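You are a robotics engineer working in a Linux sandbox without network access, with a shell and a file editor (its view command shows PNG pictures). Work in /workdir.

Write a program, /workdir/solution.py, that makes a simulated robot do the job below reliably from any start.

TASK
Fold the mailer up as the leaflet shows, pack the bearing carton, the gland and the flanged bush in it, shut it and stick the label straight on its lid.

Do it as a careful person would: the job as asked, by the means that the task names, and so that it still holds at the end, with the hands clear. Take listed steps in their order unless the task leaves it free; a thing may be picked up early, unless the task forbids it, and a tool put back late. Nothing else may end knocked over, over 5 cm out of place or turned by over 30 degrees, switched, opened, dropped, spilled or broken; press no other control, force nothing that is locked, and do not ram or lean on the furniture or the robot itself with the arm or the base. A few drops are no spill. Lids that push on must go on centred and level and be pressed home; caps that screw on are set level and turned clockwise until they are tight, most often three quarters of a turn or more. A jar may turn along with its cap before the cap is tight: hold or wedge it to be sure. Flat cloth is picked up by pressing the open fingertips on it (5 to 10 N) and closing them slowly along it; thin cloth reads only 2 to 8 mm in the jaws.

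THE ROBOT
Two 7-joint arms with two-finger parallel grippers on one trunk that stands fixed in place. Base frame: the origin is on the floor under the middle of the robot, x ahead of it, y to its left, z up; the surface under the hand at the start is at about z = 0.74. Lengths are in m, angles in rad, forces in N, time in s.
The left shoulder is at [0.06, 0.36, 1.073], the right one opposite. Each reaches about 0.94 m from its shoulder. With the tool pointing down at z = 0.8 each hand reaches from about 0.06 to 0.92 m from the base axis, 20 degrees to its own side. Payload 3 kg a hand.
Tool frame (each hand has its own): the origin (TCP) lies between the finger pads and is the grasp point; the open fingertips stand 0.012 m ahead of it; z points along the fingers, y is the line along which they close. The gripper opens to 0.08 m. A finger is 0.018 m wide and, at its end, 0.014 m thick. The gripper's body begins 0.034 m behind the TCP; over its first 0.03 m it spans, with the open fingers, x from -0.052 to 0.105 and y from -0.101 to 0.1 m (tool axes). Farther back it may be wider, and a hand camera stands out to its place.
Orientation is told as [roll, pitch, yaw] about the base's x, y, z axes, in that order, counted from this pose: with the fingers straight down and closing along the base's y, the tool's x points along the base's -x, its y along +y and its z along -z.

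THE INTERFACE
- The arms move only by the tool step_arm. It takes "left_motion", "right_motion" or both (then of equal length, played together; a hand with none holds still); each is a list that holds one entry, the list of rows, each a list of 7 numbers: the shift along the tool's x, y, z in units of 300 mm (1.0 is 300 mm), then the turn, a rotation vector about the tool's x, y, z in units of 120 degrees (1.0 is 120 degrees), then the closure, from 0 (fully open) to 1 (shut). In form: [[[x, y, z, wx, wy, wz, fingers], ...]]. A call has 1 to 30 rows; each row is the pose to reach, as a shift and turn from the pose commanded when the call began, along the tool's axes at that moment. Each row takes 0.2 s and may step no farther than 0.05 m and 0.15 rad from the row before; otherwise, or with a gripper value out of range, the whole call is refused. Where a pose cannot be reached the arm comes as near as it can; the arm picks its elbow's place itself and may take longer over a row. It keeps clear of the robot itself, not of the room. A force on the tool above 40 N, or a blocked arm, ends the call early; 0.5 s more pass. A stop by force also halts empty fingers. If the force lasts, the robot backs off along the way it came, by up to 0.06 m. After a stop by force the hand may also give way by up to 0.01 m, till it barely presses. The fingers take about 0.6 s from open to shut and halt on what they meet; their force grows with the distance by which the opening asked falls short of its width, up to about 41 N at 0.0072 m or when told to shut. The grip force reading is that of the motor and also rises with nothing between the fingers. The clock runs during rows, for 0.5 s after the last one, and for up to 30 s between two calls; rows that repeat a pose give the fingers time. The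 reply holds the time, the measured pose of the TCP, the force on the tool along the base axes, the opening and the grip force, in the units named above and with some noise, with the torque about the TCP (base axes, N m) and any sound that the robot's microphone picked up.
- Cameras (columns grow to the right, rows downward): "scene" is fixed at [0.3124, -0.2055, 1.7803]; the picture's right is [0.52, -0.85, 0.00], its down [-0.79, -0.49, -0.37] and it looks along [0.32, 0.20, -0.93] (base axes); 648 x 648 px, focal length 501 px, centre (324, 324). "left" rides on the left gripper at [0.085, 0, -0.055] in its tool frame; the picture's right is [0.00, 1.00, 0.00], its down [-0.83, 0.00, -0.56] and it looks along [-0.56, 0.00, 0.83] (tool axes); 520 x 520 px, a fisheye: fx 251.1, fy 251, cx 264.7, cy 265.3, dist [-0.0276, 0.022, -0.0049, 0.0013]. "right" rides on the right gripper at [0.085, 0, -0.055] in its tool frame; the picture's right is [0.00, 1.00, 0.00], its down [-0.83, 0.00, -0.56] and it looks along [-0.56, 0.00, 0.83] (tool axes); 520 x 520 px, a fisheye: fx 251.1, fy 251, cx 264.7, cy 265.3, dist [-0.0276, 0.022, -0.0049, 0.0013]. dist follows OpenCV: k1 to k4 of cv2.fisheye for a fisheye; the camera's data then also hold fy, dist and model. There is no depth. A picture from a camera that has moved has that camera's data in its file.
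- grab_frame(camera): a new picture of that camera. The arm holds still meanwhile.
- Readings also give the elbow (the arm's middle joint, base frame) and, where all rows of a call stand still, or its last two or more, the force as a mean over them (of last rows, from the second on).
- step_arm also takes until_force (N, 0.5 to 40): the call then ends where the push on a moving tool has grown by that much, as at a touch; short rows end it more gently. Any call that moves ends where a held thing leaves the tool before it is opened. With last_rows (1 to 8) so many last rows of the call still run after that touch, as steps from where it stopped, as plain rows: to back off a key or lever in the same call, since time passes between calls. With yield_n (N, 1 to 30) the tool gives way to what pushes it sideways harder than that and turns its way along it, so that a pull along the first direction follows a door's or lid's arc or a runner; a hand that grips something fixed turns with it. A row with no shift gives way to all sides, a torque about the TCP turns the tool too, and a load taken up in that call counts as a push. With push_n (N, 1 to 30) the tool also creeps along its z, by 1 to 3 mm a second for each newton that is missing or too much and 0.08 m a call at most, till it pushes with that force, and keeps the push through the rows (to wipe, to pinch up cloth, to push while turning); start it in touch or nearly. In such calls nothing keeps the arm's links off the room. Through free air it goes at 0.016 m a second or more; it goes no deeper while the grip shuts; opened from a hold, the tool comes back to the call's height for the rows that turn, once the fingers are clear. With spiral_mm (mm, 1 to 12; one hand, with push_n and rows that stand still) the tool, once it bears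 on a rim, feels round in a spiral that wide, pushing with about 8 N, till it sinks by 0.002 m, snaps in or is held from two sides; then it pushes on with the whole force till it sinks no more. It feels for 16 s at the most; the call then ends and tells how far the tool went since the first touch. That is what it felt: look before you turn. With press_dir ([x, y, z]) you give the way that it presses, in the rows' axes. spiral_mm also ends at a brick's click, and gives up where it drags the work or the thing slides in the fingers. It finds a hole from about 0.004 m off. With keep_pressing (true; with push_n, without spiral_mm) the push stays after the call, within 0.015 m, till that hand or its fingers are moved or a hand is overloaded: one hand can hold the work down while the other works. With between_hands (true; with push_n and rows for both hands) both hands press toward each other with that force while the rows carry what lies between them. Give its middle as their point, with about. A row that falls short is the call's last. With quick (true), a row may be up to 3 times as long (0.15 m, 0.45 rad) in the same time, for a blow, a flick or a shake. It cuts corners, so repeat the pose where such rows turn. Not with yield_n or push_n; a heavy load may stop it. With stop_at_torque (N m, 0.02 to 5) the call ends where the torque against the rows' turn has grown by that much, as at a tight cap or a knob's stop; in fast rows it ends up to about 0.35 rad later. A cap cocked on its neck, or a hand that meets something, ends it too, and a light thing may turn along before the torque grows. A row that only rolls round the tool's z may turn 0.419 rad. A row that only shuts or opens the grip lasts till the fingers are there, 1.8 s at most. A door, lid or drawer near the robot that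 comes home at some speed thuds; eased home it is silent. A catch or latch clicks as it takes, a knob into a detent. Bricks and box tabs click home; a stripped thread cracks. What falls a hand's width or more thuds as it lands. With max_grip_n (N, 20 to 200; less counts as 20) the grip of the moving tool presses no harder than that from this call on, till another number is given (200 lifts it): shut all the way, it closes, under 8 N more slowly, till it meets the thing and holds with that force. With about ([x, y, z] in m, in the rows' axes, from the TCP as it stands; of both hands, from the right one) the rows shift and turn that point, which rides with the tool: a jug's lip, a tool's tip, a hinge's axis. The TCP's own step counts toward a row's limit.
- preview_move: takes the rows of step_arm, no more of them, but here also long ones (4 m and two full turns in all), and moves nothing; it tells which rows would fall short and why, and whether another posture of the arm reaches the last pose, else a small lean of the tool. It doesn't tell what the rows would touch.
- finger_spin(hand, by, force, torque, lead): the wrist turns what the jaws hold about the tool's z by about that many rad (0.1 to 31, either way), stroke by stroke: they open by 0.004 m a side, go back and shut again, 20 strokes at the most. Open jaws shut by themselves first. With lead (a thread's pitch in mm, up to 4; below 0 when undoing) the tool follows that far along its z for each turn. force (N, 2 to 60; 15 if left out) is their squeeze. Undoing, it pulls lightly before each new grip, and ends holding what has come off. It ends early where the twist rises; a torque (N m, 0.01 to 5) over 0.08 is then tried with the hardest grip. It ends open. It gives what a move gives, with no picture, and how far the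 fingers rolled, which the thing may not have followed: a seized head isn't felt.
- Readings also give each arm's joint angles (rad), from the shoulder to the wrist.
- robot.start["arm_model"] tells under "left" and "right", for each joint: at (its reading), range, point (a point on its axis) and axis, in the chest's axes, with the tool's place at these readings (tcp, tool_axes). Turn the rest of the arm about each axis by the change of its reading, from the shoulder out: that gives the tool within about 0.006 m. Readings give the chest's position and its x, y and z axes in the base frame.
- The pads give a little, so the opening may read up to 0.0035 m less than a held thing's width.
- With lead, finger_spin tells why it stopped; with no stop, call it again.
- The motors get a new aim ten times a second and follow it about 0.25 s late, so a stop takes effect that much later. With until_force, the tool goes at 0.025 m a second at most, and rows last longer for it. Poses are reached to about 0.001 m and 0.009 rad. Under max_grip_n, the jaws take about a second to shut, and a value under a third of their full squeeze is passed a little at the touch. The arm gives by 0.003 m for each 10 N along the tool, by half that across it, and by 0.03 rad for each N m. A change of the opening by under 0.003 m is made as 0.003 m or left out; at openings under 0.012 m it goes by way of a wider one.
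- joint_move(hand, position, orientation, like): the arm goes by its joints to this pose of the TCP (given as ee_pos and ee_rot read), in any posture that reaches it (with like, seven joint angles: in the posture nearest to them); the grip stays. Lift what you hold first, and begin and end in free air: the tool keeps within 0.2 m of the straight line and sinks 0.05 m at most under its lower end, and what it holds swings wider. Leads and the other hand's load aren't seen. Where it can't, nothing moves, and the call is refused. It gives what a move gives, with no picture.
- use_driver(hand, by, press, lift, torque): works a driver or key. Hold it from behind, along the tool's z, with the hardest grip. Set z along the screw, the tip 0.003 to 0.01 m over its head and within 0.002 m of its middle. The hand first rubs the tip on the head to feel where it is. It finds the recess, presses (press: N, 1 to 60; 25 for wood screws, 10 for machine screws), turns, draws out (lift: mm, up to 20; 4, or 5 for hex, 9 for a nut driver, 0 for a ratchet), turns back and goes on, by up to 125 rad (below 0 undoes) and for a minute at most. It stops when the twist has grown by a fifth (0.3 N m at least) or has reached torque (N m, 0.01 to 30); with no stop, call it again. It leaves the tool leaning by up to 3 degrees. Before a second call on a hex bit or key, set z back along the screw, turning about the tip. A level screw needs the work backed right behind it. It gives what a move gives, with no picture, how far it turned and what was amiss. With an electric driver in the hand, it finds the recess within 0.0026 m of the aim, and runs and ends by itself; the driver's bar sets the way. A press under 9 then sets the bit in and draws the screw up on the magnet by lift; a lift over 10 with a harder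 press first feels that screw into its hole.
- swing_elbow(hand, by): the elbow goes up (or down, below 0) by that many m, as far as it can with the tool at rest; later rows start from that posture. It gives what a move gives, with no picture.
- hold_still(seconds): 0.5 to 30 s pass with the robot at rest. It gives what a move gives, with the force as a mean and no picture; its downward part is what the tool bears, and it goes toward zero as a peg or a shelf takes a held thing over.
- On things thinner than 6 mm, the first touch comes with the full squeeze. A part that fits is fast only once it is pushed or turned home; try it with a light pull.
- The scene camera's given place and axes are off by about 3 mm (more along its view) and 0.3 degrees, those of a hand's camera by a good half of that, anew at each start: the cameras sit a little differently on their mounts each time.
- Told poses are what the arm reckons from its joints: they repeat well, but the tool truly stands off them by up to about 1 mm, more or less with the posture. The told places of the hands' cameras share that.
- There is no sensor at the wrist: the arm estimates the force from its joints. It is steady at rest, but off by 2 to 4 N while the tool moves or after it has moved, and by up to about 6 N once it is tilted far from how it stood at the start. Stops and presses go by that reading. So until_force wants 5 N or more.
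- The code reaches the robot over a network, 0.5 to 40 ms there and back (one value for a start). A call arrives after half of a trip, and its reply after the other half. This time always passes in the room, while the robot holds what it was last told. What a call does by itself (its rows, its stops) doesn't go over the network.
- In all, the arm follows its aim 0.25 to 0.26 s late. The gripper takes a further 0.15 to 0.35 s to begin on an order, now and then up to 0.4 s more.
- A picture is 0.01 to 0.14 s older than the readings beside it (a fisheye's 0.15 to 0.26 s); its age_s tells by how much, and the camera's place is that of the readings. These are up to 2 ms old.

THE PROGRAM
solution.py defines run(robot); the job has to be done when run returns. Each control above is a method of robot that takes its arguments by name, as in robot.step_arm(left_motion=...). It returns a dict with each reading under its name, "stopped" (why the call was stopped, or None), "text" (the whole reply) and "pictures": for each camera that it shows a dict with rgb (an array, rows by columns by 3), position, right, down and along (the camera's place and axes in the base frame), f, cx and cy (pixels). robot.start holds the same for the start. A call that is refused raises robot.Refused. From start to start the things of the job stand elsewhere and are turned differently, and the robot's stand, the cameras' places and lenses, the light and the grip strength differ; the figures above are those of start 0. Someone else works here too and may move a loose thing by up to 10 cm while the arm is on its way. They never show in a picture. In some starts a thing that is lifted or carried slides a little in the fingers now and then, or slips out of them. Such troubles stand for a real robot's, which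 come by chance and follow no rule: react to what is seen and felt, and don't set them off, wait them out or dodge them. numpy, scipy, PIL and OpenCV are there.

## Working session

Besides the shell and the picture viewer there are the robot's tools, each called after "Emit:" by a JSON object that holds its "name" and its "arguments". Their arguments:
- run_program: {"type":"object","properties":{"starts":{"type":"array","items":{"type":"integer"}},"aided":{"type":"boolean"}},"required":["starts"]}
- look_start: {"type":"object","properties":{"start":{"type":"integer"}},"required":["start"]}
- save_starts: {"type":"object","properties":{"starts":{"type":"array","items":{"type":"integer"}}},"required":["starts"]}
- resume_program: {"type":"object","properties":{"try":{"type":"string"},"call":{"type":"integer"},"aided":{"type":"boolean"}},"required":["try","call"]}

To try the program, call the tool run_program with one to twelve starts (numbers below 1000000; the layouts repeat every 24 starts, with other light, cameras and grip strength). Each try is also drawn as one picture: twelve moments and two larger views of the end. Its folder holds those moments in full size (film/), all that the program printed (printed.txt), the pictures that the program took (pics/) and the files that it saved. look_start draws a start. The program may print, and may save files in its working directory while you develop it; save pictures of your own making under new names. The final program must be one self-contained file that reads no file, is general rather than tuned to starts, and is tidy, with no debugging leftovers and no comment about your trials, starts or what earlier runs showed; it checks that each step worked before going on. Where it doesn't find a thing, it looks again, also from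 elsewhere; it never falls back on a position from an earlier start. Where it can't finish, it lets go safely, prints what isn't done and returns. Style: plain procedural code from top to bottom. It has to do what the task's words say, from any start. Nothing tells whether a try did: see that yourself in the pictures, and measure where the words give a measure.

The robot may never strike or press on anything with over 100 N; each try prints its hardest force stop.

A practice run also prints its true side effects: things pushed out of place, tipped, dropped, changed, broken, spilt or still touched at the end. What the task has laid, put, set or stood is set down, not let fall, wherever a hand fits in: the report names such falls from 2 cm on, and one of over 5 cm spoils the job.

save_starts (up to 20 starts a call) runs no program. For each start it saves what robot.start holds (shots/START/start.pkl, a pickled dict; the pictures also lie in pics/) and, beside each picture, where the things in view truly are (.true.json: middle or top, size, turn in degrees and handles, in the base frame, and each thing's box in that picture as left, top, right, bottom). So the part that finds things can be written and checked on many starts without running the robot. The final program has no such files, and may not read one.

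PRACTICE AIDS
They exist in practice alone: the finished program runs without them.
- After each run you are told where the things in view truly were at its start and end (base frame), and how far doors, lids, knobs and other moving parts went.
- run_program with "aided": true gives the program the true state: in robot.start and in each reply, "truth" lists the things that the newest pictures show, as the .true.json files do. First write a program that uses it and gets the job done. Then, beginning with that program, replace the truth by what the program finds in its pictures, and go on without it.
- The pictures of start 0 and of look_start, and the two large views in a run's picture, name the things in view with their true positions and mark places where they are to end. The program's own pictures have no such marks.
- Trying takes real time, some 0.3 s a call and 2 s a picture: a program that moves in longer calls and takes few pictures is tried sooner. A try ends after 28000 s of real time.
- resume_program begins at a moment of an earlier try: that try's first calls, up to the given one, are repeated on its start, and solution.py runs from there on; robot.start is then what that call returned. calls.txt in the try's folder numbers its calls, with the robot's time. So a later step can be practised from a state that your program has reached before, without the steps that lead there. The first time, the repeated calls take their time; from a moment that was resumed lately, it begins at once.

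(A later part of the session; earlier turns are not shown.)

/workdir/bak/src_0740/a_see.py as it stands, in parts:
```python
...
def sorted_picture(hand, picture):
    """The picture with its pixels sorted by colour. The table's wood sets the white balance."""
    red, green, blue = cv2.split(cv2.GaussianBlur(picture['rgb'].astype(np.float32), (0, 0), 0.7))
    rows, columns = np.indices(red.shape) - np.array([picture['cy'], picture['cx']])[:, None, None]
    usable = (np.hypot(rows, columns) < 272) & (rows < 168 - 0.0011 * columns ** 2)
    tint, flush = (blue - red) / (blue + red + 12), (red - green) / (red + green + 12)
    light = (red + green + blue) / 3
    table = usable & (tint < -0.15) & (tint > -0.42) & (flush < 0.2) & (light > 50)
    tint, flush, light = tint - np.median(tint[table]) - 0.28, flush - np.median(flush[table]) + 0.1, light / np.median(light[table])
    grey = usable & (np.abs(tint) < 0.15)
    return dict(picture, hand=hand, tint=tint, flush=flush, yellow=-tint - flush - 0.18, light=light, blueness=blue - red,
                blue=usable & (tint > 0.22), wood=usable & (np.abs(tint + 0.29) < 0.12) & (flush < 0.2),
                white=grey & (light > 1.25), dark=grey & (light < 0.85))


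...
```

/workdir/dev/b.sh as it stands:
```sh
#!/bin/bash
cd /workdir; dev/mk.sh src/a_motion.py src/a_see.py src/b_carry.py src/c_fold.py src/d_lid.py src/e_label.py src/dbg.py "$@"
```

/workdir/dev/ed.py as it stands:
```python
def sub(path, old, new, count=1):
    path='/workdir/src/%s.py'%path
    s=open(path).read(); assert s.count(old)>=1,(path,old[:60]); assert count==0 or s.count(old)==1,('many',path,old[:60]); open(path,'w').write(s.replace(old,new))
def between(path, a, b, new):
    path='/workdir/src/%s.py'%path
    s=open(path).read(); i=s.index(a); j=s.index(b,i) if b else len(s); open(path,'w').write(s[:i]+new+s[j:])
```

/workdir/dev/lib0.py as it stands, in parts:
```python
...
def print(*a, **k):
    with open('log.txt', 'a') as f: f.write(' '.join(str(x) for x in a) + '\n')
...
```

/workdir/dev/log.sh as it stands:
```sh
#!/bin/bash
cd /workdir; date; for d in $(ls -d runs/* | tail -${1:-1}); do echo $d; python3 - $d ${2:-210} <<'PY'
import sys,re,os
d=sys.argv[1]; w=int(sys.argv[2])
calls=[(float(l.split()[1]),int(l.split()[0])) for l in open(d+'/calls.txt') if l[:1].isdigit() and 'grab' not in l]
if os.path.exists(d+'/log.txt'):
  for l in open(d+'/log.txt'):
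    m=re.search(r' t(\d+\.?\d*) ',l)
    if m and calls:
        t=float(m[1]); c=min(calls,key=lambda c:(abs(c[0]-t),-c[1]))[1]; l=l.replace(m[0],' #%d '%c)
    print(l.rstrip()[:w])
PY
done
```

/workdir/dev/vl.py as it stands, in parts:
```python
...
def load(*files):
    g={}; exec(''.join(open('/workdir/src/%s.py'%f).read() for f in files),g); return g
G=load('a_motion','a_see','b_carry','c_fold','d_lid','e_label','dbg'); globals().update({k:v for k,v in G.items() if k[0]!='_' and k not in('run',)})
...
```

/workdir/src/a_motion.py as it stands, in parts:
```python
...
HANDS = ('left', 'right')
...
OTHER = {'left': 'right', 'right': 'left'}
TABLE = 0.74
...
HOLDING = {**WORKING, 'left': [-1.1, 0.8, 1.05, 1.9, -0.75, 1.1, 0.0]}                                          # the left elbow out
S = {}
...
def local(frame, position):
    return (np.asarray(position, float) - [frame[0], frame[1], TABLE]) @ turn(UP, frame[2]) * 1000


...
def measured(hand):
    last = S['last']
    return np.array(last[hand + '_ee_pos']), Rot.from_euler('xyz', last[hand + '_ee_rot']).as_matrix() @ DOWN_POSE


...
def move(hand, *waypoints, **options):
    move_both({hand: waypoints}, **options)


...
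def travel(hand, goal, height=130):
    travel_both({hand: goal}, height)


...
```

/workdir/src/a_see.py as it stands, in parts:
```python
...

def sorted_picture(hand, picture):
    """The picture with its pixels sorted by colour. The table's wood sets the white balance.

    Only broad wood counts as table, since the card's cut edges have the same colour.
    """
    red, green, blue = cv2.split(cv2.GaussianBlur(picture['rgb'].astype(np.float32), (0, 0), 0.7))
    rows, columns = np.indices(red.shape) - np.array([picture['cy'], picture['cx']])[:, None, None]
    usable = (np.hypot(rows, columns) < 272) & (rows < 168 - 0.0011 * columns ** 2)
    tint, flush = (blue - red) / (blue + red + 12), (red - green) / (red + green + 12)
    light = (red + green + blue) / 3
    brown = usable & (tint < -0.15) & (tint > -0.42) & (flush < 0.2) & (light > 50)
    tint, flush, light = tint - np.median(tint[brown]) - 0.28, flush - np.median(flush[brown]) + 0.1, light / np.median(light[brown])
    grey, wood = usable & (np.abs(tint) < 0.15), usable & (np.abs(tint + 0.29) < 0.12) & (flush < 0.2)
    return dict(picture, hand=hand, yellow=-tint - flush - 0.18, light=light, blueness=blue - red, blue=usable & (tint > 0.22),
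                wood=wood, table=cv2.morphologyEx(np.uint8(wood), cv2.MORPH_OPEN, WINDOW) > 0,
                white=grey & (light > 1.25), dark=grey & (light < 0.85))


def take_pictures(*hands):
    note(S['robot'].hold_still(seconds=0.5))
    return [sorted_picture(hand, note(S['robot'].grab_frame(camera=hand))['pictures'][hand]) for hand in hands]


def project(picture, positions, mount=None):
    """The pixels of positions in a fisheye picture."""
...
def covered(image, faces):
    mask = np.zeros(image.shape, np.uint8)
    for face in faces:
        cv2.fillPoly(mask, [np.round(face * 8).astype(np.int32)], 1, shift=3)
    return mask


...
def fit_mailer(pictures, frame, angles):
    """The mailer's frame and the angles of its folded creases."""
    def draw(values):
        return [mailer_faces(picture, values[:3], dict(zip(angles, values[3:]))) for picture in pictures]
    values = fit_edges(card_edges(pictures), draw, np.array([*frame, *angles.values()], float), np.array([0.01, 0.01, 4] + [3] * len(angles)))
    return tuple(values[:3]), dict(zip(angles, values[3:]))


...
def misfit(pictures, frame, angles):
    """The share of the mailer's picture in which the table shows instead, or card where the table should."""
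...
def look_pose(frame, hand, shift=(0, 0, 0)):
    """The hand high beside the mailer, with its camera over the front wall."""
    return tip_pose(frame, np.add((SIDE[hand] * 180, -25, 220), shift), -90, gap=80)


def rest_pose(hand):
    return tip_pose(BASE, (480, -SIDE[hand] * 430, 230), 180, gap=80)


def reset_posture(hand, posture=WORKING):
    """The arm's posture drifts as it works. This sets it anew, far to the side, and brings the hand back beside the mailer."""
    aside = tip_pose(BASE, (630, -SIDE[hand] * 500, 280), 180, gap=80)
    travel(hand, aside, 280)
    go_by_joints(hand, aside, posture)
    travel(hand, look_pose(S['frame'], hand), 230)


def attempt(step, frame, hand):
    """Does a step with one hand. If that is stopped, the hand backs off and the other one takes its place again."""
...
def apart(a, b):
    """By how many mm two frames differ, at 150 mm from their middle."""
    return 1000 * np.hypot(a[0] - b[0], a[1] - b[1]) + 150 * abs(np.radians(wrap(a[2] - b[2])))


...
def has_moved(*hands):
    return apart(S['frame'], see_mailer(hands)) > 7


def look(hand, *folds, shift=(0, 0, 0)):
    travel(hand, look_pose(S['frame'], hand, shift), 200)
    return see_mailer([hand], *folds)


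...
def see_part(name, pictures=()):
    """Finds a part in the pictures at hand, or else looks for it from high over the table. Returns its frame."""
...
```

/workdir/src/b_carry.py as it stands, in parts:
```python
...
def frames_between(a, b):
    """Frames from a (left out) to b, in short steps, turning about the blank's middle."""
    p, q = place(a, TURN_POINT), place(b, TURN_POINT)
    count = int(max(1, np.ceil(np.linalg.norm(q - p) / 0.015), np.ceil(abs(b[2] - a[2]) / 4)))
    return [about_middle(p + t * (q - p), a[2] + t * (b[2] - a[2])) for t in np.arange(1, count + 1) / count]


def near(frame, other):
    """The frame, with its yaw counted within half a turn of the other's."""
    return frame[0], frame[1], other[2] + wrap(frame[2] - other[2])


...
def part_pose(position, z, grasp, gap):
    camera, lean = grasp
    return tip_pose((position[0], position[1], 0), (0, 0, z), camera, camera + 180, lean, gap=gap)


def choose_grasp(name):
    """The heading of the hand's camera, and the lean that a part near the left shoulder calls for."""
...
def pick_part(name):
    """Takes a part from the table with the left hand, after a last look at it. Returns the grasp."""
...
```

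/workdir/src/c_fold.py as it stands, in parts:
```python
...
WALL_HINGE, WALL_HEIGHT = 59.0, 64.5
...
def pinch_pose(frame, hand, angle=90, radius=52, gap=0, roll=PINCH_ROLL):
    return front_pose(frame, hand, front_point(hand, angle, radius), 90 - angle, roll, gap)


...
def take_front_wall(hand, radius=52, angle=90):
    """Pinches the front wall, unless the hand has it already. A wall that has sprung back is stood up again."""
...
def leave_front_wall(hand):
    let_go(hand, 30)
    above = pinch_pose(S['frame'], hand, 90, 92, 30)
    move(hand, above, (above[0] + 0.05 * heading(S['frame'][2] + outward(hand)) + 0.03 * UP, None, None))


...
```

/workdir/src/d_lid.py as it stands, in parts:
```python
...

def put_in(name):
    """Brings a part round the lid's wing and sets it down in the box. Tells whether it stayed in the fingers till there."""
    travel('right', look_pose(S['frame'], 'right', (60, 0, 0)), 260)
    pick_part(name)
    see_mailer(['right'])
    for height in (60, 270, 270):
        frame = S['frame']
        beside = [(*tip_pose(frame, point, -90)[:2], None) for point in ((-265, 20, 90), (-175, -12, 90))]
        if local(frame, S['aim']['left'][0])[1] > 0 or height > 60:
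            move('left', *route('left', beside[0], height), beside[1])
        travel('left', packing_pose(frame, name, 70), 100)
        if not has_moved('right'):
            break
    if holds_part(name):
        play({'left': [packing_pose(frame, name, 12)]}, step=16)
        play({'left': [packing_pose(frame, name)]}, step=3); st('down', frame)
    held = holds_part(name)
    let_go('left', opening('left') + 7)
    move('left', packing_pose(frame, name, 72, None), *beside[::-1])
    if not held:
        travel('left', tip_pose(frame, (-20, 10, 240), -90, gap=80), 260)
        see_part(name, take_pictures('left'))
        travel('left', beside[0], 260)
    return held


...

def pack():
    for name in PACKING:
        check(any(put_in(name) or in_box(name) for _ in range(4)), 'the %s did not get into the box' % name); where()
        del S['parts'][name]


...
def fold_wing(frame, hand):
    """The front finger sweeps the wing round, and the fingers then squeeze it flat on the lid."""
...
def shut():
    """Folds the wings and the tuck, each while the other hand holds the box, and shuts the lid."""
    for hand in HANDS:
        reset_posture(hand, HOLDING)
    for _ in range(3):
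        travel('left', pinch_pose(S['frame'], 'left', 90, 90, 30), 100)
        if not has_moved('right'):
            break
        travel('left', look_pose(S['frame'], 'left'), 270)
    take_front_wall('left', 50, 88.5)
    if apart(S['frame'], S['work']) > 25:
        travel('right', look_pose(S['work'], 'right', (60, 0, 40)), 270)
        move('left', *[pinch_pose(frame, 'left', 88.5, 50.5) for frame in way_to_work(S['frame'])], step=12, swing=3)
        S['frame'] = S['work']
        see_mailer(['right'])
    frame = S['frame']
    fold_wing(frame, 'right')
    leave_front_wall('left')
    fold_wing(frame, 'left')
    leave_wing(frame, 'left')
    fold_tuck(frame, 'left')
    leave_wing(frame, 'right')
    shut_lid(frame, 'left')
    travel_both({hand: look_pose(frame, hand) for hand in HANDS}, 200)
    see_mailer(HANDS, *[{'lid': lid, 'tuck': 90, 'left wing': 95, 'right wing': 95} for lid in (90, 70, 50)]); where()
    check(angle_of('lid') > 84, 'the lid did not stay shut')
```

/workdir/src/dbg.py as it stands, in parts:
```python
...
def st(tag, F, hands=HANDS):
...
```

```bash
cd /workdir && sed -n 1,8p src/a_see.py && python3 - <<'E'
import sys; sys.path.insert(0,'dev')
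from ed import *
sub('a_see','''

def sorted_picture(hand, picture):''','''HAND_HULL = np.array([*product((-32, 32), range(-105, 106, 35), (-30, -130)), *product((-55, 55), (-55, 55), range(-130, -331, -50))])


def sorted_picture(hand, picture):''')
sub('a_see','''    Only broad wood counts as table, since the card's cut edges have the same colour.
    """
''','''    Only broad wood counts as table, since the card's cut edges have the same colour. So may the other hand, lit from the table.
    """
    picture, (position, rotation) = dict(picture, hand=hand), measured(OTHER[hand])
    other_hand = cv2.convexHull(np.float32(project(picture, position + HAND_HULL @ rotation.T / 1000)))
''')
sub('a_see',"""    grey, wood = usable & (np.abs(tint) < 0.15), usable & (np.abs(tint + 0.29) < 0.12) & (flush < 0.2)
    return dict(picture, hand=hand, yellow""","""    grey = usable & (np.abs(tint) < 0.15)
    wood = usable & (np.abs(tint + 0.29) < 0.12) & (flush < 0.2) & (covered(red, [other_hand]) == 0)
    return dict(picture, yellow""")
E
cat > dev/v20.py <<'E'
from vl import *
import os
rows=[]
for f in sorted(glob.glob('/workdir/runs/1[2345][017]_start*/v*_mailer.pkl'))+sorted(glob.glob('/workdir/runs/139_start77/v*_mailer.pkl')):
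    raw,last,keep,options=pickle.load(open(f,'rb'))
    if keep.get('todo') not in (3,2,1) and np.random.rand()>0.25 or 'frame' not in keep: continue
    S.update(keep); S['last']=last; out=[]
    for hull in (HAND_HULL*0,HAND_HULL):
        G['HAND_HULL']=hull
        P=[sorted_picture(p['hand'],p) for p in raw]
        fit=fit_mailer(P,S['frame'],options[0]); out.append((misfit(P,*fit),fit[0]))
    rows.append((f[14:-11],keep.get('todo'),out[0][0],out[1][0],apart(out[0][1],out[1][1])))
print(len(rows))
for r in rows:
    if max(r[2:4])>0.005 or r[4]>1: print(r[0],r[1],'%.3f %.3f d%.1f'%r[2:])
E
cd dev && time python3 v20.py
```

```text
# ---------------------------------------------------------------- seeing

MOUNT_SPREAD = np.array([1.8, 1.8, 2.2, 0.2, 0.2, 0.2])     # mm and degrees that a camera may sit off its told place
WINDOW = np.ones((7, 7), np.uint8)


245
127_start91/v39 2 0.062 0.062 d0.0
127_start95/v31 3 0.006 0.002 d0.1
140_start105/v20 4 0.006 0.006 d0.2
140_start105/v21 4 0.006 0.006 d0.4
140_start105/v27 3 0.258 0.247 d0.0
140_start105/v28 3 0.258 0.247 d0.0
140_start73/v31 3 0.111 0.108 d0.0
140_start73/v32 3 0.111 0.108 d0.0
140_start73/v33 3 0.002 0.002 d2.5
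140_start74/v22 4 0.006 0.006 d0.4
140_start75/v23 4 0.003 0.003 d1.3
140_start75/v28 3 0.206 0.196 d0.0
140_start75/v29 3 0.206 0.196 d0.0
140_start75/v30 3 0.002 0.002 d3.6
140_start75/v38 3 0.007 0.002 d0.2
141_start76/v24 4 0.010 0.010 d0.5
141_start78/v27 3 0.032 0.031 d0.1
141_start78/v28 3 0.032 0.031 d0.1
141_start80/v28 3 0.005 0.002 d0.0
141_start80/v31 3 0.009 0.003 d0.1
141_start91/v22 4 0.007 0.007 d0.2
150_start119/v03 3 0.066 0.003 d0.0
150_start119/v04 3 0.066 0.003 d0.0
real	1m8.598s
user	1m5.311s
sys	0m2.023s
```

```bash
cd /workdir && python3 - <<'E'
import sys; sys.path.insert(0,'dev')
from ed import *
between('d_lid','def put_in(name):','    for height in (60, 270, 270):','''def slide_box(goal, hand):
    travel(hand, look_pose(S['frame'], hand), 280)
    take_front_wall(hand, 50, 88.5)
    move(hand, *[pinch_pose(frame, hand, 88.5, 50.5) for frame in frames_between(S['frame'], near(goal, S['frame']))], step=12, swing=3); st('box slid', goal)
    S['frame'] = goal
    leave_front_wall(hand)


def settle_box(goal):
    """The right hand looks for the open box, and slides it to the goal if it stands elsewhere."""
    if apart(look('right', shift=(60, 0, 0)), goal) > 15:
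        attempt(slide_box, goal, 'right')
        look('right', shift=(60, 0, 0))


def roomy_frame(name):
    """Where the box was folded, or farther right if the left hand needs the room to take a part."""
    for shift in (0, 0.04, 0.08, 0.12, 0.16):
        frame = (S['work'][0], S['work'][1] - shift, S['work'][2])
        x, y, _ = local(frame, (*S['parts'][name][:2], TABLE))
        if x < -218 and np.hypot(x + 135, y - WALL_HINGE) > 112:
            break
    return frame


def put_in(name):
    """Brings a part round the lid's wing and sets it down in the box. Tells whether it stayed in the fingers till there."""
    goal = roomy_frame(name)
    travel('left', part_pose(S['parts'][name], 270, choose_grasp(name), 80), 280)
    settle_box(goal)
    pick_part(name)
    settle_box(goal)
''')
sub('d_lid',"""        see_part(name, take_pictures('left'))
        travel('left', beside[0], 260)
""","""        see_part(name, take_pictures('left'))
""")
sub('d_lid',"""def pack():
""","""def pack():
    reset_posture('left')
""")
between('d_lid',"""    for hand in HANDS:
        reset_posture(hand, HOLDING)""","    frame = S['frame']\n    fold_wing(frame, 'right')","""    for _ in range(3):
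        travel('left', rest_pose('left'), 280)
        settle_box(S['work'])
        for hand in HANDS:
            reset_posture(hand, HOLDING)
        travel('left', pinch_pose(S['frame'], 'left', 90, 90, 30), 100)
        if not has_moved('right'):
            break
    take_front_wall('left', 50, 88.5)
""")
E
sed -n '/^def put_in/,/^def in_box/p' src/d_lid.py | cut -c1-150; ls -d runs/*_start{12,36,60,84,108} 2>/dev/null | tail -3
```

```text
def put_in(name):
    """Brings a part round the lid's wing and sets it down in the box. Tells whether it stayed in the fingers till there."""
    goal = roomy_frame(name)
    travel('left', part_pose(S['parts'][name], 270, choose_grasp(name), 80), 280)
    settle_box(goal)
    pick_part(name)
    settle_box(goal)
    for height in (60, 270, 270):
        frame = S['frame']
        beside = [(*tip_pose(frame, point, -90)[:2], None) for point in ((-265, 20, 90), (-175, -12, 90))]
        if local(frame, S['aim']['left'][0])[1] > 0 or height > 60:
            move('left', *route('left', beside[0], height), beside[1])
        travel('left', packing_pose(frame, name, 70), 100)
        if not has_moved('right'):
            break
    if holds_part(name):
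        play({'left': [packing_pose(frame, name, 12)]}, step=16)
        play({'left': [packing_pose(frame, name)]}, step=3); st('down', frame)
    held = holds_part(name)
    let_go('left', opening('left') + 7)
    move('left', packing_pose(frame, name, 72, None), *beside[::-1])
    if not held:
        travel('left', tip_pose(frame, (-20, 10, 240), -90, gap=80), 260)
        see_part(name, take_pictures('left'))
    return held


def in_box(name):
runs/123_start60
runs/124_start60
runs/125_start60
```

```bash
cd /workdir && mkdir -p bak/c17 && cp src/*.py bak/c17/ && dev/b.sh && wc -l solution.py src/*.py && cat src/d_lid.py
```

```text
  1714 solution.py
   253 src/a_motion.py
   424 src/a_see.py
   266 src/b_carry.py
   335 src/c_fold.py
   166 src/d_lid.py
   131 src/dbg.py
   139 src/e_label.py
     6 src/t1.py
    21 src/t2.py
    13 src/t3.py
    22 src/t4.py
     9 src/t5.py
    18 src/t6.py
    10 src/t7.py
    10 src/t8.py
     7 src/t9.py
  3544 total


# ---------------------------------------------------------------- packing

PACKING = {'gland': (-49, -22, 12, 15), 'flanged bush': (49, -22, 12, 15), 'bearing carton': (0, -2, 0, 24)}


def packing_pose(frame, name, above=0.0, gap=0.0):
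    x, y, lean, z = PACKING[name]
    return tip_pose(frame, (x, y, z + above), -90, 180 if x > 0 else 0, lean, gap=gap)


def slide_box(goal, hand):
    travel(hand, look_pose(S['frame'], hand), 280)
    take_front_wall(hand, 50, 88.5)
    move(hand, *[pinch_pose(frame, hand, 88.5, 50.5) for frame in frames_between(S['frame'], near(goal, S['frame']))], step=12, swing=3); st('box slid', goal)
    S['frame'] = goal
    leave_front_wall(hand)


def settle_box(goal):
    """The right hand looks for the open box, and slides it to the goal if it stands elsewhere."""
    if apart(look('right', shift=(60, 0, 0)), goal) > 15:
        attempt(slide_box, goal, 'right')
        look('right', shift=(60, 0, 0))


def roomy_frame(name):
    """Where the box was folded, or farther right if the left hand needs the room to take a part."""
    for shift in (0, 0.04, 0.08, 0.12, 0.16):
        frame = (S['work'][0], S['work'][1] - shift, S['work'][2])
        x, y, _ = local(frame, (*S['parts'][name][:2], TABLE))
        if x < -218 and np.hypot(x + 135, y - WALL_HINGE) > 112:
            break
    return frame


def put_in(name):
    """Brings a part round the lid's wing and sets it down in the box. Tells whether it stayed in the fingers till there."""
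    goal = roomy_frame(name)
    travel('left', part_pose(S['parts'][name], 270, choose_grasp(name), 80), 280)
    settle_box(goal)
    pick_part(name)
    settle_box(goal)
    for height in (60, 270, 270):
        frame = S['frame']
        beside = [(*tip_pose(frame, point, -90)[:2], None) for point in ((-265, 20, 90), (-175, -12, 90))]
        if local(frame, S['aim']['left'][0])[1] > 0 or height > 60:
            move('left', *route('left', beside[0], height), beside[1])
        travel('left', packing_pose(frame, name, 70), 100)
        if not has_moved('right'):
            break
    if holds_part(name):
        play({'left': [packing_pose(frame, name, 12)]}, step=16)
        play({'left': [packing_pose(frame, name)]}, step=3); st('down', frame)
    held = holds_part(name)
    let_go('left', opening('left') + 7)
    move('left', packing_pose(frame, name, 72, None), *beside[::-1])
    if not held:
        travel('left', tip_pose(frame, (-20, 10, 240), -90, gap=80), 260)
        see_part(name, take_pictures('left'))
    return held


def in_box(name):
    x, y, _ = local(S['frame'], (*S['parts'][name][:2], TABLE))
    return abs(x) < 82 and abs(y) < 50


def pack():
    reset_posture('left')
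    for name in PACKING:
        check(any(put_in(name) or in_box(name) for _ in range(4)), 'the %s did not get into the box' % name); where()
        del S['parts'][name]


# ---------------------------------------------------------------- the lid

LID_HINGE = np.array([0.0, 59.0, 66.6])
LID_LENGTH, WING_HINGE = 114.6, 87.0


def wing_pose(frame, hand, x, y, gap, z=128):
    """A hand that comes from its own side, with the fingers closing across the upright lid."""
    return tip_pose(frame, (SIDE[hand] * (x + 3.5), y, z), outward(hand), outward(hand), 66, gap=gap)


def fold_wing(frame, hand):
    """The front finger sweeps the wing round, and the fingers then squeeze it flat on the lid."""
    def sweep(angle, z=128):
        return wing_pose(frame, hand, WING_HINGE + 44 * cos(angle) + MID * sin(angle),
                         LID_HINGE[1] - 44 * sin(angle) + MID * cos(angle) + THICK_FINGER + 20, 40, z)
    travel(hand, wing_pose(frame, hand, 175, 110, 40), 190)
    move(hand, sweep(-20), step=25); st('behind', frame)
    move(hand, *[sweep(angle) for angle in (0, 15, 30, 45, 60, 75, 90)], step=12); st('90', frame)
    move(hand, wing_pose(frame, hand, 62, 49, 40), step=8); st('in', frame)
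    move(hand, *[wing_pose(frame, hand, 62, 58 - gap * 9 / 40, gap) for gap in (32, 24, 16, 8, 0, 0)], max_grip_n=200); st('squeezed', frame)
    check(4 < opening(hand) < 9, 'the %s wing is not folded' % hand)


def leave_wing(frame, hand):
    move(hand, *[wing_pose(frame, hand, 62, 58 - gap * 9 / 40, gap) for gap in (12, 12, 24, 40, 40)]); st('opened', frame)
    move(hand, wing_pose(frame, hand, 130, 49, 40), step=14); st('rest', frame)


def lid_point(lid, tuck, radius):
    """A point (Y, z) on the outside of the lid or its tuck, that far from the crease between them (below 0: on the lid)."""
    angle = lid + (tuck if radius > 0 else 0)
    return LID_HINGE[1:] + LID_LENGTH * np.array([-sin(lid), cos(lid)]) + [MID * cos(angle) - radius * sin(angle), MID * sin(angle) + radius * cos(angle)]


def tuck_pose(frame, hand, point, lean, gap, back):
    return tip_pose(frame, (0, *point), outward(hand), -90, lean, back, gap)


def straddling(frame, hand, lid):
    """The fingertips on both faces of the lid's front corner."""
    front, rear = lid_point(lid, 110, 42), lid_point(lid, 110, -46)
    return tuck_pose(frame, hand, (front + rear) / 2, np.degrees(np.arctan2(*(rear - front)[::-1])), np.linalg.norm(rear - front), 0)


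def fold_tuck(frame, hand):
    """The front finger sweeps the tuck over, and the rear one then closes on the lid behind it."""
    def sweep(angle, gap=76):
        back = np.interp(angle, (35, 70), (THICK_FINGER, 0)) + gap / 2
        return tuck_pose(frame, hand, lid_point(0, angle, np.interp(angle, (35, 70), (48, 42))), np.interp(angle, (-25, 35), (-8, -32)), gap, -back)
    travel(hand, sweep(-25), 275); st('behind', frame)
    move(hand, *[sweep(angle) for angle in (0, 15, 35, 55, 70)], step=10); st('70', frame)
    move(hand, *[sweep(angle) for angle in (85, 100, 110)], step=8); st('110', frame)
    move(hand, sweep(110, 66), *[straddling(frame, hand, 0)] * 3, step=6); st('straddled', frame)


def shut_lid(frame, hand):
    """The fingers swing the lid down with its tuck bent in, till the tuck is behind the front wall, and one presses it home."""
    def pressing(lid, lean, gap=80):
        return tuck_pose(frame, hand, lid_point(lid, 0, -46), lean, gap, gap / 2)
    for lids in ((8, 16, 24, 32), (38, 44, 50), (55, 60, 64)):
        move(hand, *[straddling(frame, hand, lid) for lid in lids], step=9, swing=4); st('lid %d' % lids[-1], frame)
    move(hand, pressing(68, 20, 53), pressing(72, 10, 53), step=4, swing=4); st('open', frame)
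    move(hand, *[pressing(lid, 0) for lid in (78, 82, 86, 90)], step=5, swing=4); st('lid 90', frame)
    move(hand, raised(pressing(90, 0), -3), step=1); st('pressed', frame)
    move(hand, raised(pressing(90, 0), 80), step=10); st('off', frame)


def shut():
    """Folds the wings and the tuck, each while the other hand holds the box, and shuts the lid."""
    for _ in range(3):
        travel('left', rest_pose('left'), 280)
        settle_box(S['work'])
        for hand in HANDS:
            reset_posture(hand, HOLDING)
        travel('left', pinch_pose(S['frame'], 'left', 90, 90, 30), 100)
        if not has_moved('right'):
            break
    take_front_wall('left', 50, 88.5)
    frame = S['frame']
    fold_wing(frame, 'right')
    leave_front_wall('left')
    fold_wing(frame, 'left')
    leave_wing(frame, 'left')
    fold_tuck(frame, 'left')
    leave_wing(frame, 'right')
    shut_lid(frame, 'left')
    travel_both({hand: look_pose(frame, hand) for hand in HANDS}, 200)
    see_mailer(HANDS, *[{'lid': lid, 'tuck': 90, 'left wing': 95, 'right wing': 95} for lid in (90, 70, 50)]); where()
    check(angle_of('lid') > 84, 'the lid did not stay shut')
```

Emit:
{"name": "run_program", "arguments": {"starts": [132,119,105,73], "aided": true}}

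```text
start 132: the program ran to its end; ended at 755 s after 435 calls; force stops 0; side effects: none; picture: runs/151_start132/film.png
truly, at the start (base frame, m): mailer middle [0.598, -0.088, 0.741], turned 118.0 degrees; bearing carton middle [0.499, 0.232, 0.748], turned -119.0 degrees; mailer inside top [0.595, -0.09, 0.743], turned 118.0 degrees; gland middle [0.769, 0.194, 0.748], turned 0.0 degrees; flanged bush middle [0.595, 0.238, 0.749], turned 178.0 degrees; label middle [0.578, -0.388, 0.815], turned -89.0 degrees; mailer back wall middle [0.518, -0.132, 0.741], turned to -0.0 degrees (shut 90.0, open 0.0); mailer lid middle [0.439, -0.174, 0.741], turned to -0.0 degrees (shut 90.0, open 0.0); mailer left lid wing middle [0.491, -0.272, 0.741], turned to 0.0 degrees (shut 90.0, open 0.0); mailer left back ear middle [0.576, -0.238, 0.741], turned to 0.0 degrees (shut 90.0, open 0.0); mailer tuck flap middle [0.363, -0.215, 0.741], turned to -0.0 degrees (shut 90.0, open 0.0); mailer left outer wall middle [0.66, -0.204, 0.741], turned to -0.0 degrees (shut 90.0, open 0.0); mailer left wall top middle [0.677, -0.235, 0.741], turned to 0.0 degrees (shut 90.0, open 0.0); mailer right lid wing middle [0.385, -0.077, 0.741], turned to 0.0 degrees (shut 90.0, open 0.0); mailer right back ear middle [0.461, -0.024, 0.741], turned to 0.0 degrees (shut 90.0, open 0.0); label feeder middle [0.621, -0.387, 0.777], turned -89.0 degrees
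truly, at the end (base frame, m): label middle [0.53, 0.086, 0.806], turned -91.0 degrees; label feeder middle [0.621, -0.387, 0.777], turned -89.0 degrees; mailer left wall top middle [0.531, 0.184, 0.807], turned to 89.3 degrees (shut 90.0, open 0.0); mailer left outer wall middle [0.531, 0.187, 0.774], turned to 89.6 degrees (shut 90.0, open 0.0); mailer left inner wall middle [0.531, 0.18, 0.775], turned to 90.0 degrees (shut 90.0, open 0.0); mailer left lid wing middle [0.532, 0.176, 0.78], turned to 89.7 degrees (shut 90.0, open 0.0); mailer lid middle [0.531, 0.089, 0.804], turned to 91.5 degrees (shut 90.0, open 0.0); mailer front wall middle [0.471, 0.089, 0.774], turned to 89.3 degrees (shut 90.0, open 0.0); mailer tuck flap middle [0.474, 0.089, 0.773], turned to 88.1 degrees (shut 90.0, open 0.0); mailer back wall middle [0.589, 0.089, 0.774], turned to 90.8 degrees (shut 90.0, open 0.0)
truly, parts that move: mailer back wall turns from 90 (shut) to 0 (open) degrees: -0 at the start, -0.1 to 91.2 on the way, 90.8 at the end; mailer lid turns from 90 (shut) to 0 (open) degrees: -0 at the start, -2.4 to 91.5 on the way, 91.5 at the end; mailer left lid wing turns from 90 (shut) to 0 (open) degrees: 0 at the start, 0 to 172 on the way, 89.7 at the end; mailer left back ear turns from 90 (shut) to 0 (open) degrees: 0 at the start, 0 to 172 on the way, 89.5 at the end; mailer tuck flap turns from 90 (shut) to 0 (open) degrees: -0 at the start, -0 to 107.3 on the way, 88.1 at the end; mailer left outer wall turns from 90 (shut) to 0 (open) degrees: -0 at the start, -0 to 90.4 on the way, 89.6 at the end; mailer left wall top turns from 90 (shut) to 0 (open) degrees: 0 at the start, 0 to 98.5 on the way, 89.3 at the end; mailer right lid wing turns from 90 (shut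) to 0 (open) degrees: 0 at the start, 0 to 172 on the way, 103.2 at the end
The mailer is folded, packed, shut and labelled.

start 119: the program ran to its end; ended at 759 s after 439 calls; force stops 1, the hardest at 40 N; side effects: none; picture: runs/151_start119/film.png
truly, at the start (base frame, m): mailer middle [0.43, -0.171, 0.741], turned -68.0 degrees; bearing carton middle [0.467, 0.119, 0.748], turned 156.0 degrees; mailer inside top [0.433, -0.17, 0.743], turned -68.0 degrees; gland middle [0.359, 0.158, 0.748], turned -62.0 degrees; flanged bush middle [0.305, 0.226, 0.749], turned -11.0 degrees; label middle [0.496, -0.522, 0.815], turned -87.0 degrees; mailer right back ear middle [0.559, -0.249, 0.741], turned to 0.0 degrees (shut 90.0, open 0.0); mailer right inner wall middle [0.507, -0.358, 0.741], turned to 0.0 degrees (shut 90.0, open 0.0); mailer right wall top middle [0.493, -0.326, 0.741], turned to 0.0 degrees (shut 90.0, open 0.0); mailer right lid wing middle [0.64, -0.204, 0.741], turned to 0.0 degrees (shut 90.0, open 0.0); mailer right outer wall middle [0.48, -0.292, 0.741], turned to -0.0 degrees (shut 90.0, open 0.0); mailer left lid wing middle [0.555, 0.001, 0.741], turned to 0.0 degrees (shut 90.0, open 0.0); label feeder middle [0.539, -0.52, 0.777], turned -87.0 degrees; mailer left back ear middle [0.467, -0.025, 0.741], turned to 0.0 degrees (shut 90.0, open 0.0); mailer back wall middle [0.514, -0.136, 0.741], turned to -0.0 degrees (shut 90.0, open 0.0); mailer right front ear middle [0.393, -0.318, 0.741], turned to -0.0 degrees (shut 90.0, open 0.0)
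truly, at the end (base frame, m): label middle [0.484, 0.095, 0.806], turned -92.0 degrees; label feeder middle [0.539, -0.52, 0.777], turned -87.0 degrees; mailer left wall top middle [0.486, 0.19, 0.807], turned to 89.5 degrees (shut 90.0, open 0.0); mailer left outer wall middle [0.487, 0.194, 0.774], turned to 89.6 degrees (shut 90.0, open 0.0); mailer left inner wall middle [0.486, 0.186, 0.775], turned to 89.9 degrees (shut 90.0, open 0.0); mailer left lid wing middle [0.487, 0.182, 0.78], turned to 90.7 degrees (shut 90.0, open 0.0); mailer lid middle [0.485, 0.095, 0.804], turned to 91.5 degrees (shut 90.0, open 0.0); mailer front wall middle [0.425, 0.096, 0.774], turned to 89.4 degrees (shut 90.0, open 0.0); mailer tuck flap middle [0.428, 0.096, 0.773], turned to 88.1 degrees (shut 90.0, open 0.0); mailer back wall middle [0.543, 0.094, 0.774], turned to 90.8 degrees (shut 90.0, open 0.0)
truly, parts that move: mailer right back ear turns from 90 (shut) to 0 (open) degrees: 0 at the start, 0 to 172 on the way, 89.5 at the end; mailer right inner wall turns from 90 (shut) to 0 (open) degrees: 0 at the start, 0 to 111 on the way, 91.7 at the end; mailer right wall top turns from 90 (shut) to 0 (open) degrees: 0 at the start, 0 to 99.3 on the way, 87.6 at the end; mailer right lid wing turns from 90 (shut) to 0 (open) degrees: 0 at the start, -1.9 to 172 on the way, 103.2 at the end; mailer right outer wall turns from 90 (shut) to 0 (open) degrees: -0 at the start, -0.1 to 90.4 on the way, 89.6 at the end; mailer left lid wing turns from 90 (shut) to 0 (open) degrees: 0 at the start, 0 to 172 on the way, 90.7 at the end; mailer left back ear turns from 90 (shut) to 0 (open) degrees: 0 at the start, 0 to 172 on the way, 89.5 at the end; mailer back wall turns from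 90 (shut) to 0 (open) degrees: -0 at the start, -0.1 to 91.4 on the way, 90.8 at the end
The mailer is folded, packed, shut and labelled.

start 105: the program ran to its end; ended at 708 s after 409 calls; force stops 0; side effects: none; picture: runs/151_start105/film.png
truly, at the start (base frame, m): mailer middle [0.34, -0.046, 0.741], turned -76.0 degrees; bearing carton middle [0.287, 0.299, 0.748], turned -15.0 degrees; mailer inside top [0.344, -0.045, 0.743], turned -76.0 degrees; gland middle [0.597, 0.372, 0.748], turned -167.0 degrees; flanged bush middle [0.483, 0.295, 0.749], turned 106.0 degrees; label middle [0.374, -0.368, 0.815], turned -79.0 degrees; mailer right lid wing middle [0.544, -0.109, 0.741], turned to 0.0 degrees (shut 90.0, open 0.0); leaflet middle [0.807, -0.084, 0.873], turned -85.0 degrees; mailer right back ear middle [0.457, -0.141, 0.741], turned to 0.0 degrees (shut 90.0, open 0.0); mailer lid middle [0.516, -0.001, 0.741], turned to -0.0 degrees (shut 90.0, open 0.0); mailer tuck flap middle [0.6, 0.02, 0.741], turned to -0.0 degrees (shut 90.0, open 0.0); mailer back wall middle [0.429, -0.023, 0.741], turned to -0.0 degrees (shut 90.0, open 0.0); mailer right wall top middle [0.381, -0.208, 0.741], turned to 0.0 degrees (shut 90.0, open 0.0); mailer right inner wall middle [0.39, -0.242, 0.741], turned to 0.0 degrees (shut 90.0, open 0.0); mailer right outer wall middle [0.372, -0.173, 0.741], turned to -0.0 degrees (shut 90.0, open 0.0); label feeder middle [0.417, -0.36, 0.777], turned -79.0 degrees
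truly, at the end (base frame, m): label middle [0.467, 0.221, 0.806], turned -91.0 degrees; mailer left wall top middle [0.468, 0.323, 0.806], turned to 90.6 degrees (shut 90.0, open 0.0); label feeder middle [0.417, -0.36, 0.777], turned -79.0 degrees; mailer left outer wall middle [0.468, 0.327, 0.774], turned to 89.6 degrees (shut 90.0, open 0.0); mailer left lid wing middle [0.469, 0.315, 0.78], turned to 90.7 degrees (shut 90.0, open 0.0); mailer lid middle [0.468, 0.228, 0.804], turned to 91.5 degrees (shut 90.0, open 0.0); mailer back wall middle [0.526, 0.228, 0.774], turned to 90.8 degrees (shut 90.0, open 0.0); mailer tuck flap middle [0.411, 0.228, 0.773], turned to 88.1 degrees (shut 90.0, open 0.0); mailer front wall middle [0.408, 0.228, 0.774], turned to 89.4 degrees (shut 90.0, open 0.0); mailer right wall top middle [0.467, 0.133, 0.807], turned to 88.9 degrees (shut 90.0, open 0.0); mailer right inner wall middle [0.467, 0.137, 0.775], turned to 90.5 degrees (shut 90.0, open 0.0); mailer right outer wall middle [0.467, 0.129, 0.774], turned to 89.6 degrees (shut 90.0, open 0.0)
truly, parts that move: mailer right lid wing turns from 90 (shut) to 0 (open) degrees: 0 at the start, 0 to 172 on the way, 103.2 at the end; mailer right back ear turns from 90 (shut) to 0 (open) degrees: 0 at the start, 0 to 172 on the way, 89.5 at the end; mailer lid turns from 90 (shut) to 0 (open) degrees: -0 at the start, -2.2 to 91.5 on the way, 91.5 at the end; mailer tuck flap turns from 90 (shut) to 0 (open) degrees: -0 at the start, -1.3 to 113.5 on the way, 88.1 at the end; mailer back wall turns from 90 (shut) to 0 (open) degrees: -0 at the start, -0 to 91.6 on the way, 90.8 at the end; mailer right wall top turns from 90 (shut) to 0 (open) degrees: 0 at the start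, 0 to 99.1 on the way, 88.9 at the end; mailer right inner wall turns from 90 (shut) to 0 (open) degrees: 0 at the start, 0 to 109.1 on the way, 90.5 at the end; mailer right outer wall turns from 90 (shut) to 0 (open) degrees: -0 at the start, -0 to 90.4 on the way, 89.6 at the end
The mailer is folded, packed, shut and labelled.

start 73: the program ran to its end; ended at 742 s after 432 calls; force stops 0; side effects: none; picture: runs/151_start73/film.png
truly, at the start (base frame, m): mailer middle [0.58, -0.236, 0.741], turned -8.0 degrees; bearing carton middle [0.45, 0.166, 0.748], turned -34.0 degrees; mailer inside top [0.58, -0.232, 0.743], turned -8.0 degrees; gland middle [0.652, 0.284, 0.748], turned 131.0 degrees; flanged bush middle [0.396, 0.071, 0.749], turned 149.0 degrees; label middle [0.435, -0.415, 0.815], turned -119.0 degrees; label feeder middle [0.473, -0.436, 0.777], turned -119.0 degrees; mailer front wall middle [0.567, -0.326, 0.741], turned to 0.0 degrees (shut 90.0, open 0.0); mailer left front ear middle [0.447, -0.308, 0.741], turned to -0.0 degrees (shut 90.0, open 0.0); mailer tuck flap middle [0.617, 0.029, 0.741], turned to -0.0 degrees (shut 90.0, open 0.0); mailer left outer wall middle [0.45, -0.218, 0.741], turned to -0.0 degrees (shut 90.0, open 0.0); mailer right front ear middle [0.687, -0.342, 0.741], turned to -0.0 degrees (shut 90.0, open 0.0); mailer left wall top middle [0.414, -0.212, 0.741], turned to 0.0 degrees (shut 90.0, open 0.0); mailer left inner wall middle [0.379, -0.208, 0.741], turned to 0.0 degrees (shut 90.0, open 0.0); mailer lid middle [0.605, -0.056, 0.741], turned to -0.0 degrees (shut 90.0, open 0.0); mailer left lid wing middle [0.495, -0.04, 0.741], turned to 0.0 degrees (shut 90.0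, open 0.0)
truly, at the end (base frame, m): mailer middle [0.487, 0.091, 0.741], turned -92.0 degrees; label middle [0.488, 0.091, 0.806], turned -91.0 degrees; label feeder middle [0.473, -0.436, 0.777], turned -119.0 degrees; mailer left wall top middle [0.489, 0.186, 0.807], turned to 89.0 degrees (shut 90.0, open 0.0); mailer left outer wall middle [0.489, 0.189, 0.774], turned to 89.6 degrees (shut 90.0, open 0.0); mailer left inner wall middle [0.489, 0.182, 0.775], turned to 90.3 degrees (shut 90.0, open 0.0); mailer left lid wing middle [0.49, 0.177, 0.78], turned to 91.4 degrees (shut 90.0, open 0.0); mailer lid middle [0.487, 0.091, 0.804], turned to 91.5 degrees (shut 90.0, open 0.0); mailer front wall middle [0.427, 0.092, 0.774], turned to 89.4 degrees (shut 90.0, open 0.0); mailer tuck flap middle [0.43, 0.092, 0.773], turned to 88.1 degrees (shut 90.0, open 0.0); mailer back wall middle [0.545, 0.089, 0.774], turned to 90.8 degrees (shut 90.0, open 0.0)
truly, parts that move: mailer front wall turns from 90 (shut) to 0 (open) degrees: 0 at the start, 0 to 142.6 on the way, 89.4 at the end; mailer left front ear turns from 90 (shut) to 0 (open) degrees: -0 at the start, -2.5 to 170.7 on the way, 89.5 at the end; mailer tuck flap turns from 90 (shut) to 0 (open) degrees: -0 at the start, -0 to 108.9 on the way, 88.1 at the end; mailer left outer wall turns from 90 (shut) to 0 (open) degrees: -0 at the start, -0 to 90.4 on the way, 89.6 at the end; mailer right front ear turns from 90 (shut) to 0 (open) degrees: -0 at the start, -15.9 to 170.8 on the way, 89.5 at the end; mailer left wall top turns from 90 (shut) to 0 (open) degrees: 0 at the start, 0 to 99.1 on the way, 89 at the end; mailer left inner wall turns from 90 (shut) to 0 (open) degrees: 0 at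 the start, 0 to 104.2 on the way, 90.3 at the end; mailer lid turns from 90 (shut) to 0 (open) degrees: -0 at the start, -2.6 to 91.5 on the way, 91.5 at the end
The mailer is folded, packed, shut and labelled.
```

```bash
cd /workdir && cp src/*.py bak/c17/ && for d in runs/151_start*; do echo $d; grep -c . $d/printed.txt; grep -i -E "slid|retry|trouble|again" $d/printed.txt | cut -c1-150 | head -8; done; cat dev/brief.sh
```

```text
runs/151_start105
1
runs/151_start119
1
runs/151_start132
1
runs/151_start73
1
#!/bin/bash
cd /workdir; dev/log.sh ${1:-1} ${2:-190} | grep -E "^(Sat|Sun|Mon|runs|STOP|TROUBLE|ATTEMPT|trouble|edge|palm|label pr|label laid|POSTURE|parts|tipped.*tilt[0-5])|VISION OFF|moved [0-9][0-9]|thud|crack" | sed -E 's/ F\([-0-9 ]*\) g/ g/g; s/\(the readings.*//; s/; the commanded.*//; s/^(palm.*#[0-9]+) .*/\1/; s/the force on the tool passed its //' | awk '/^parts/{p=$0;next} /^runs/{if(p)print p;p=""} {print} END{if(p)print p}'
```

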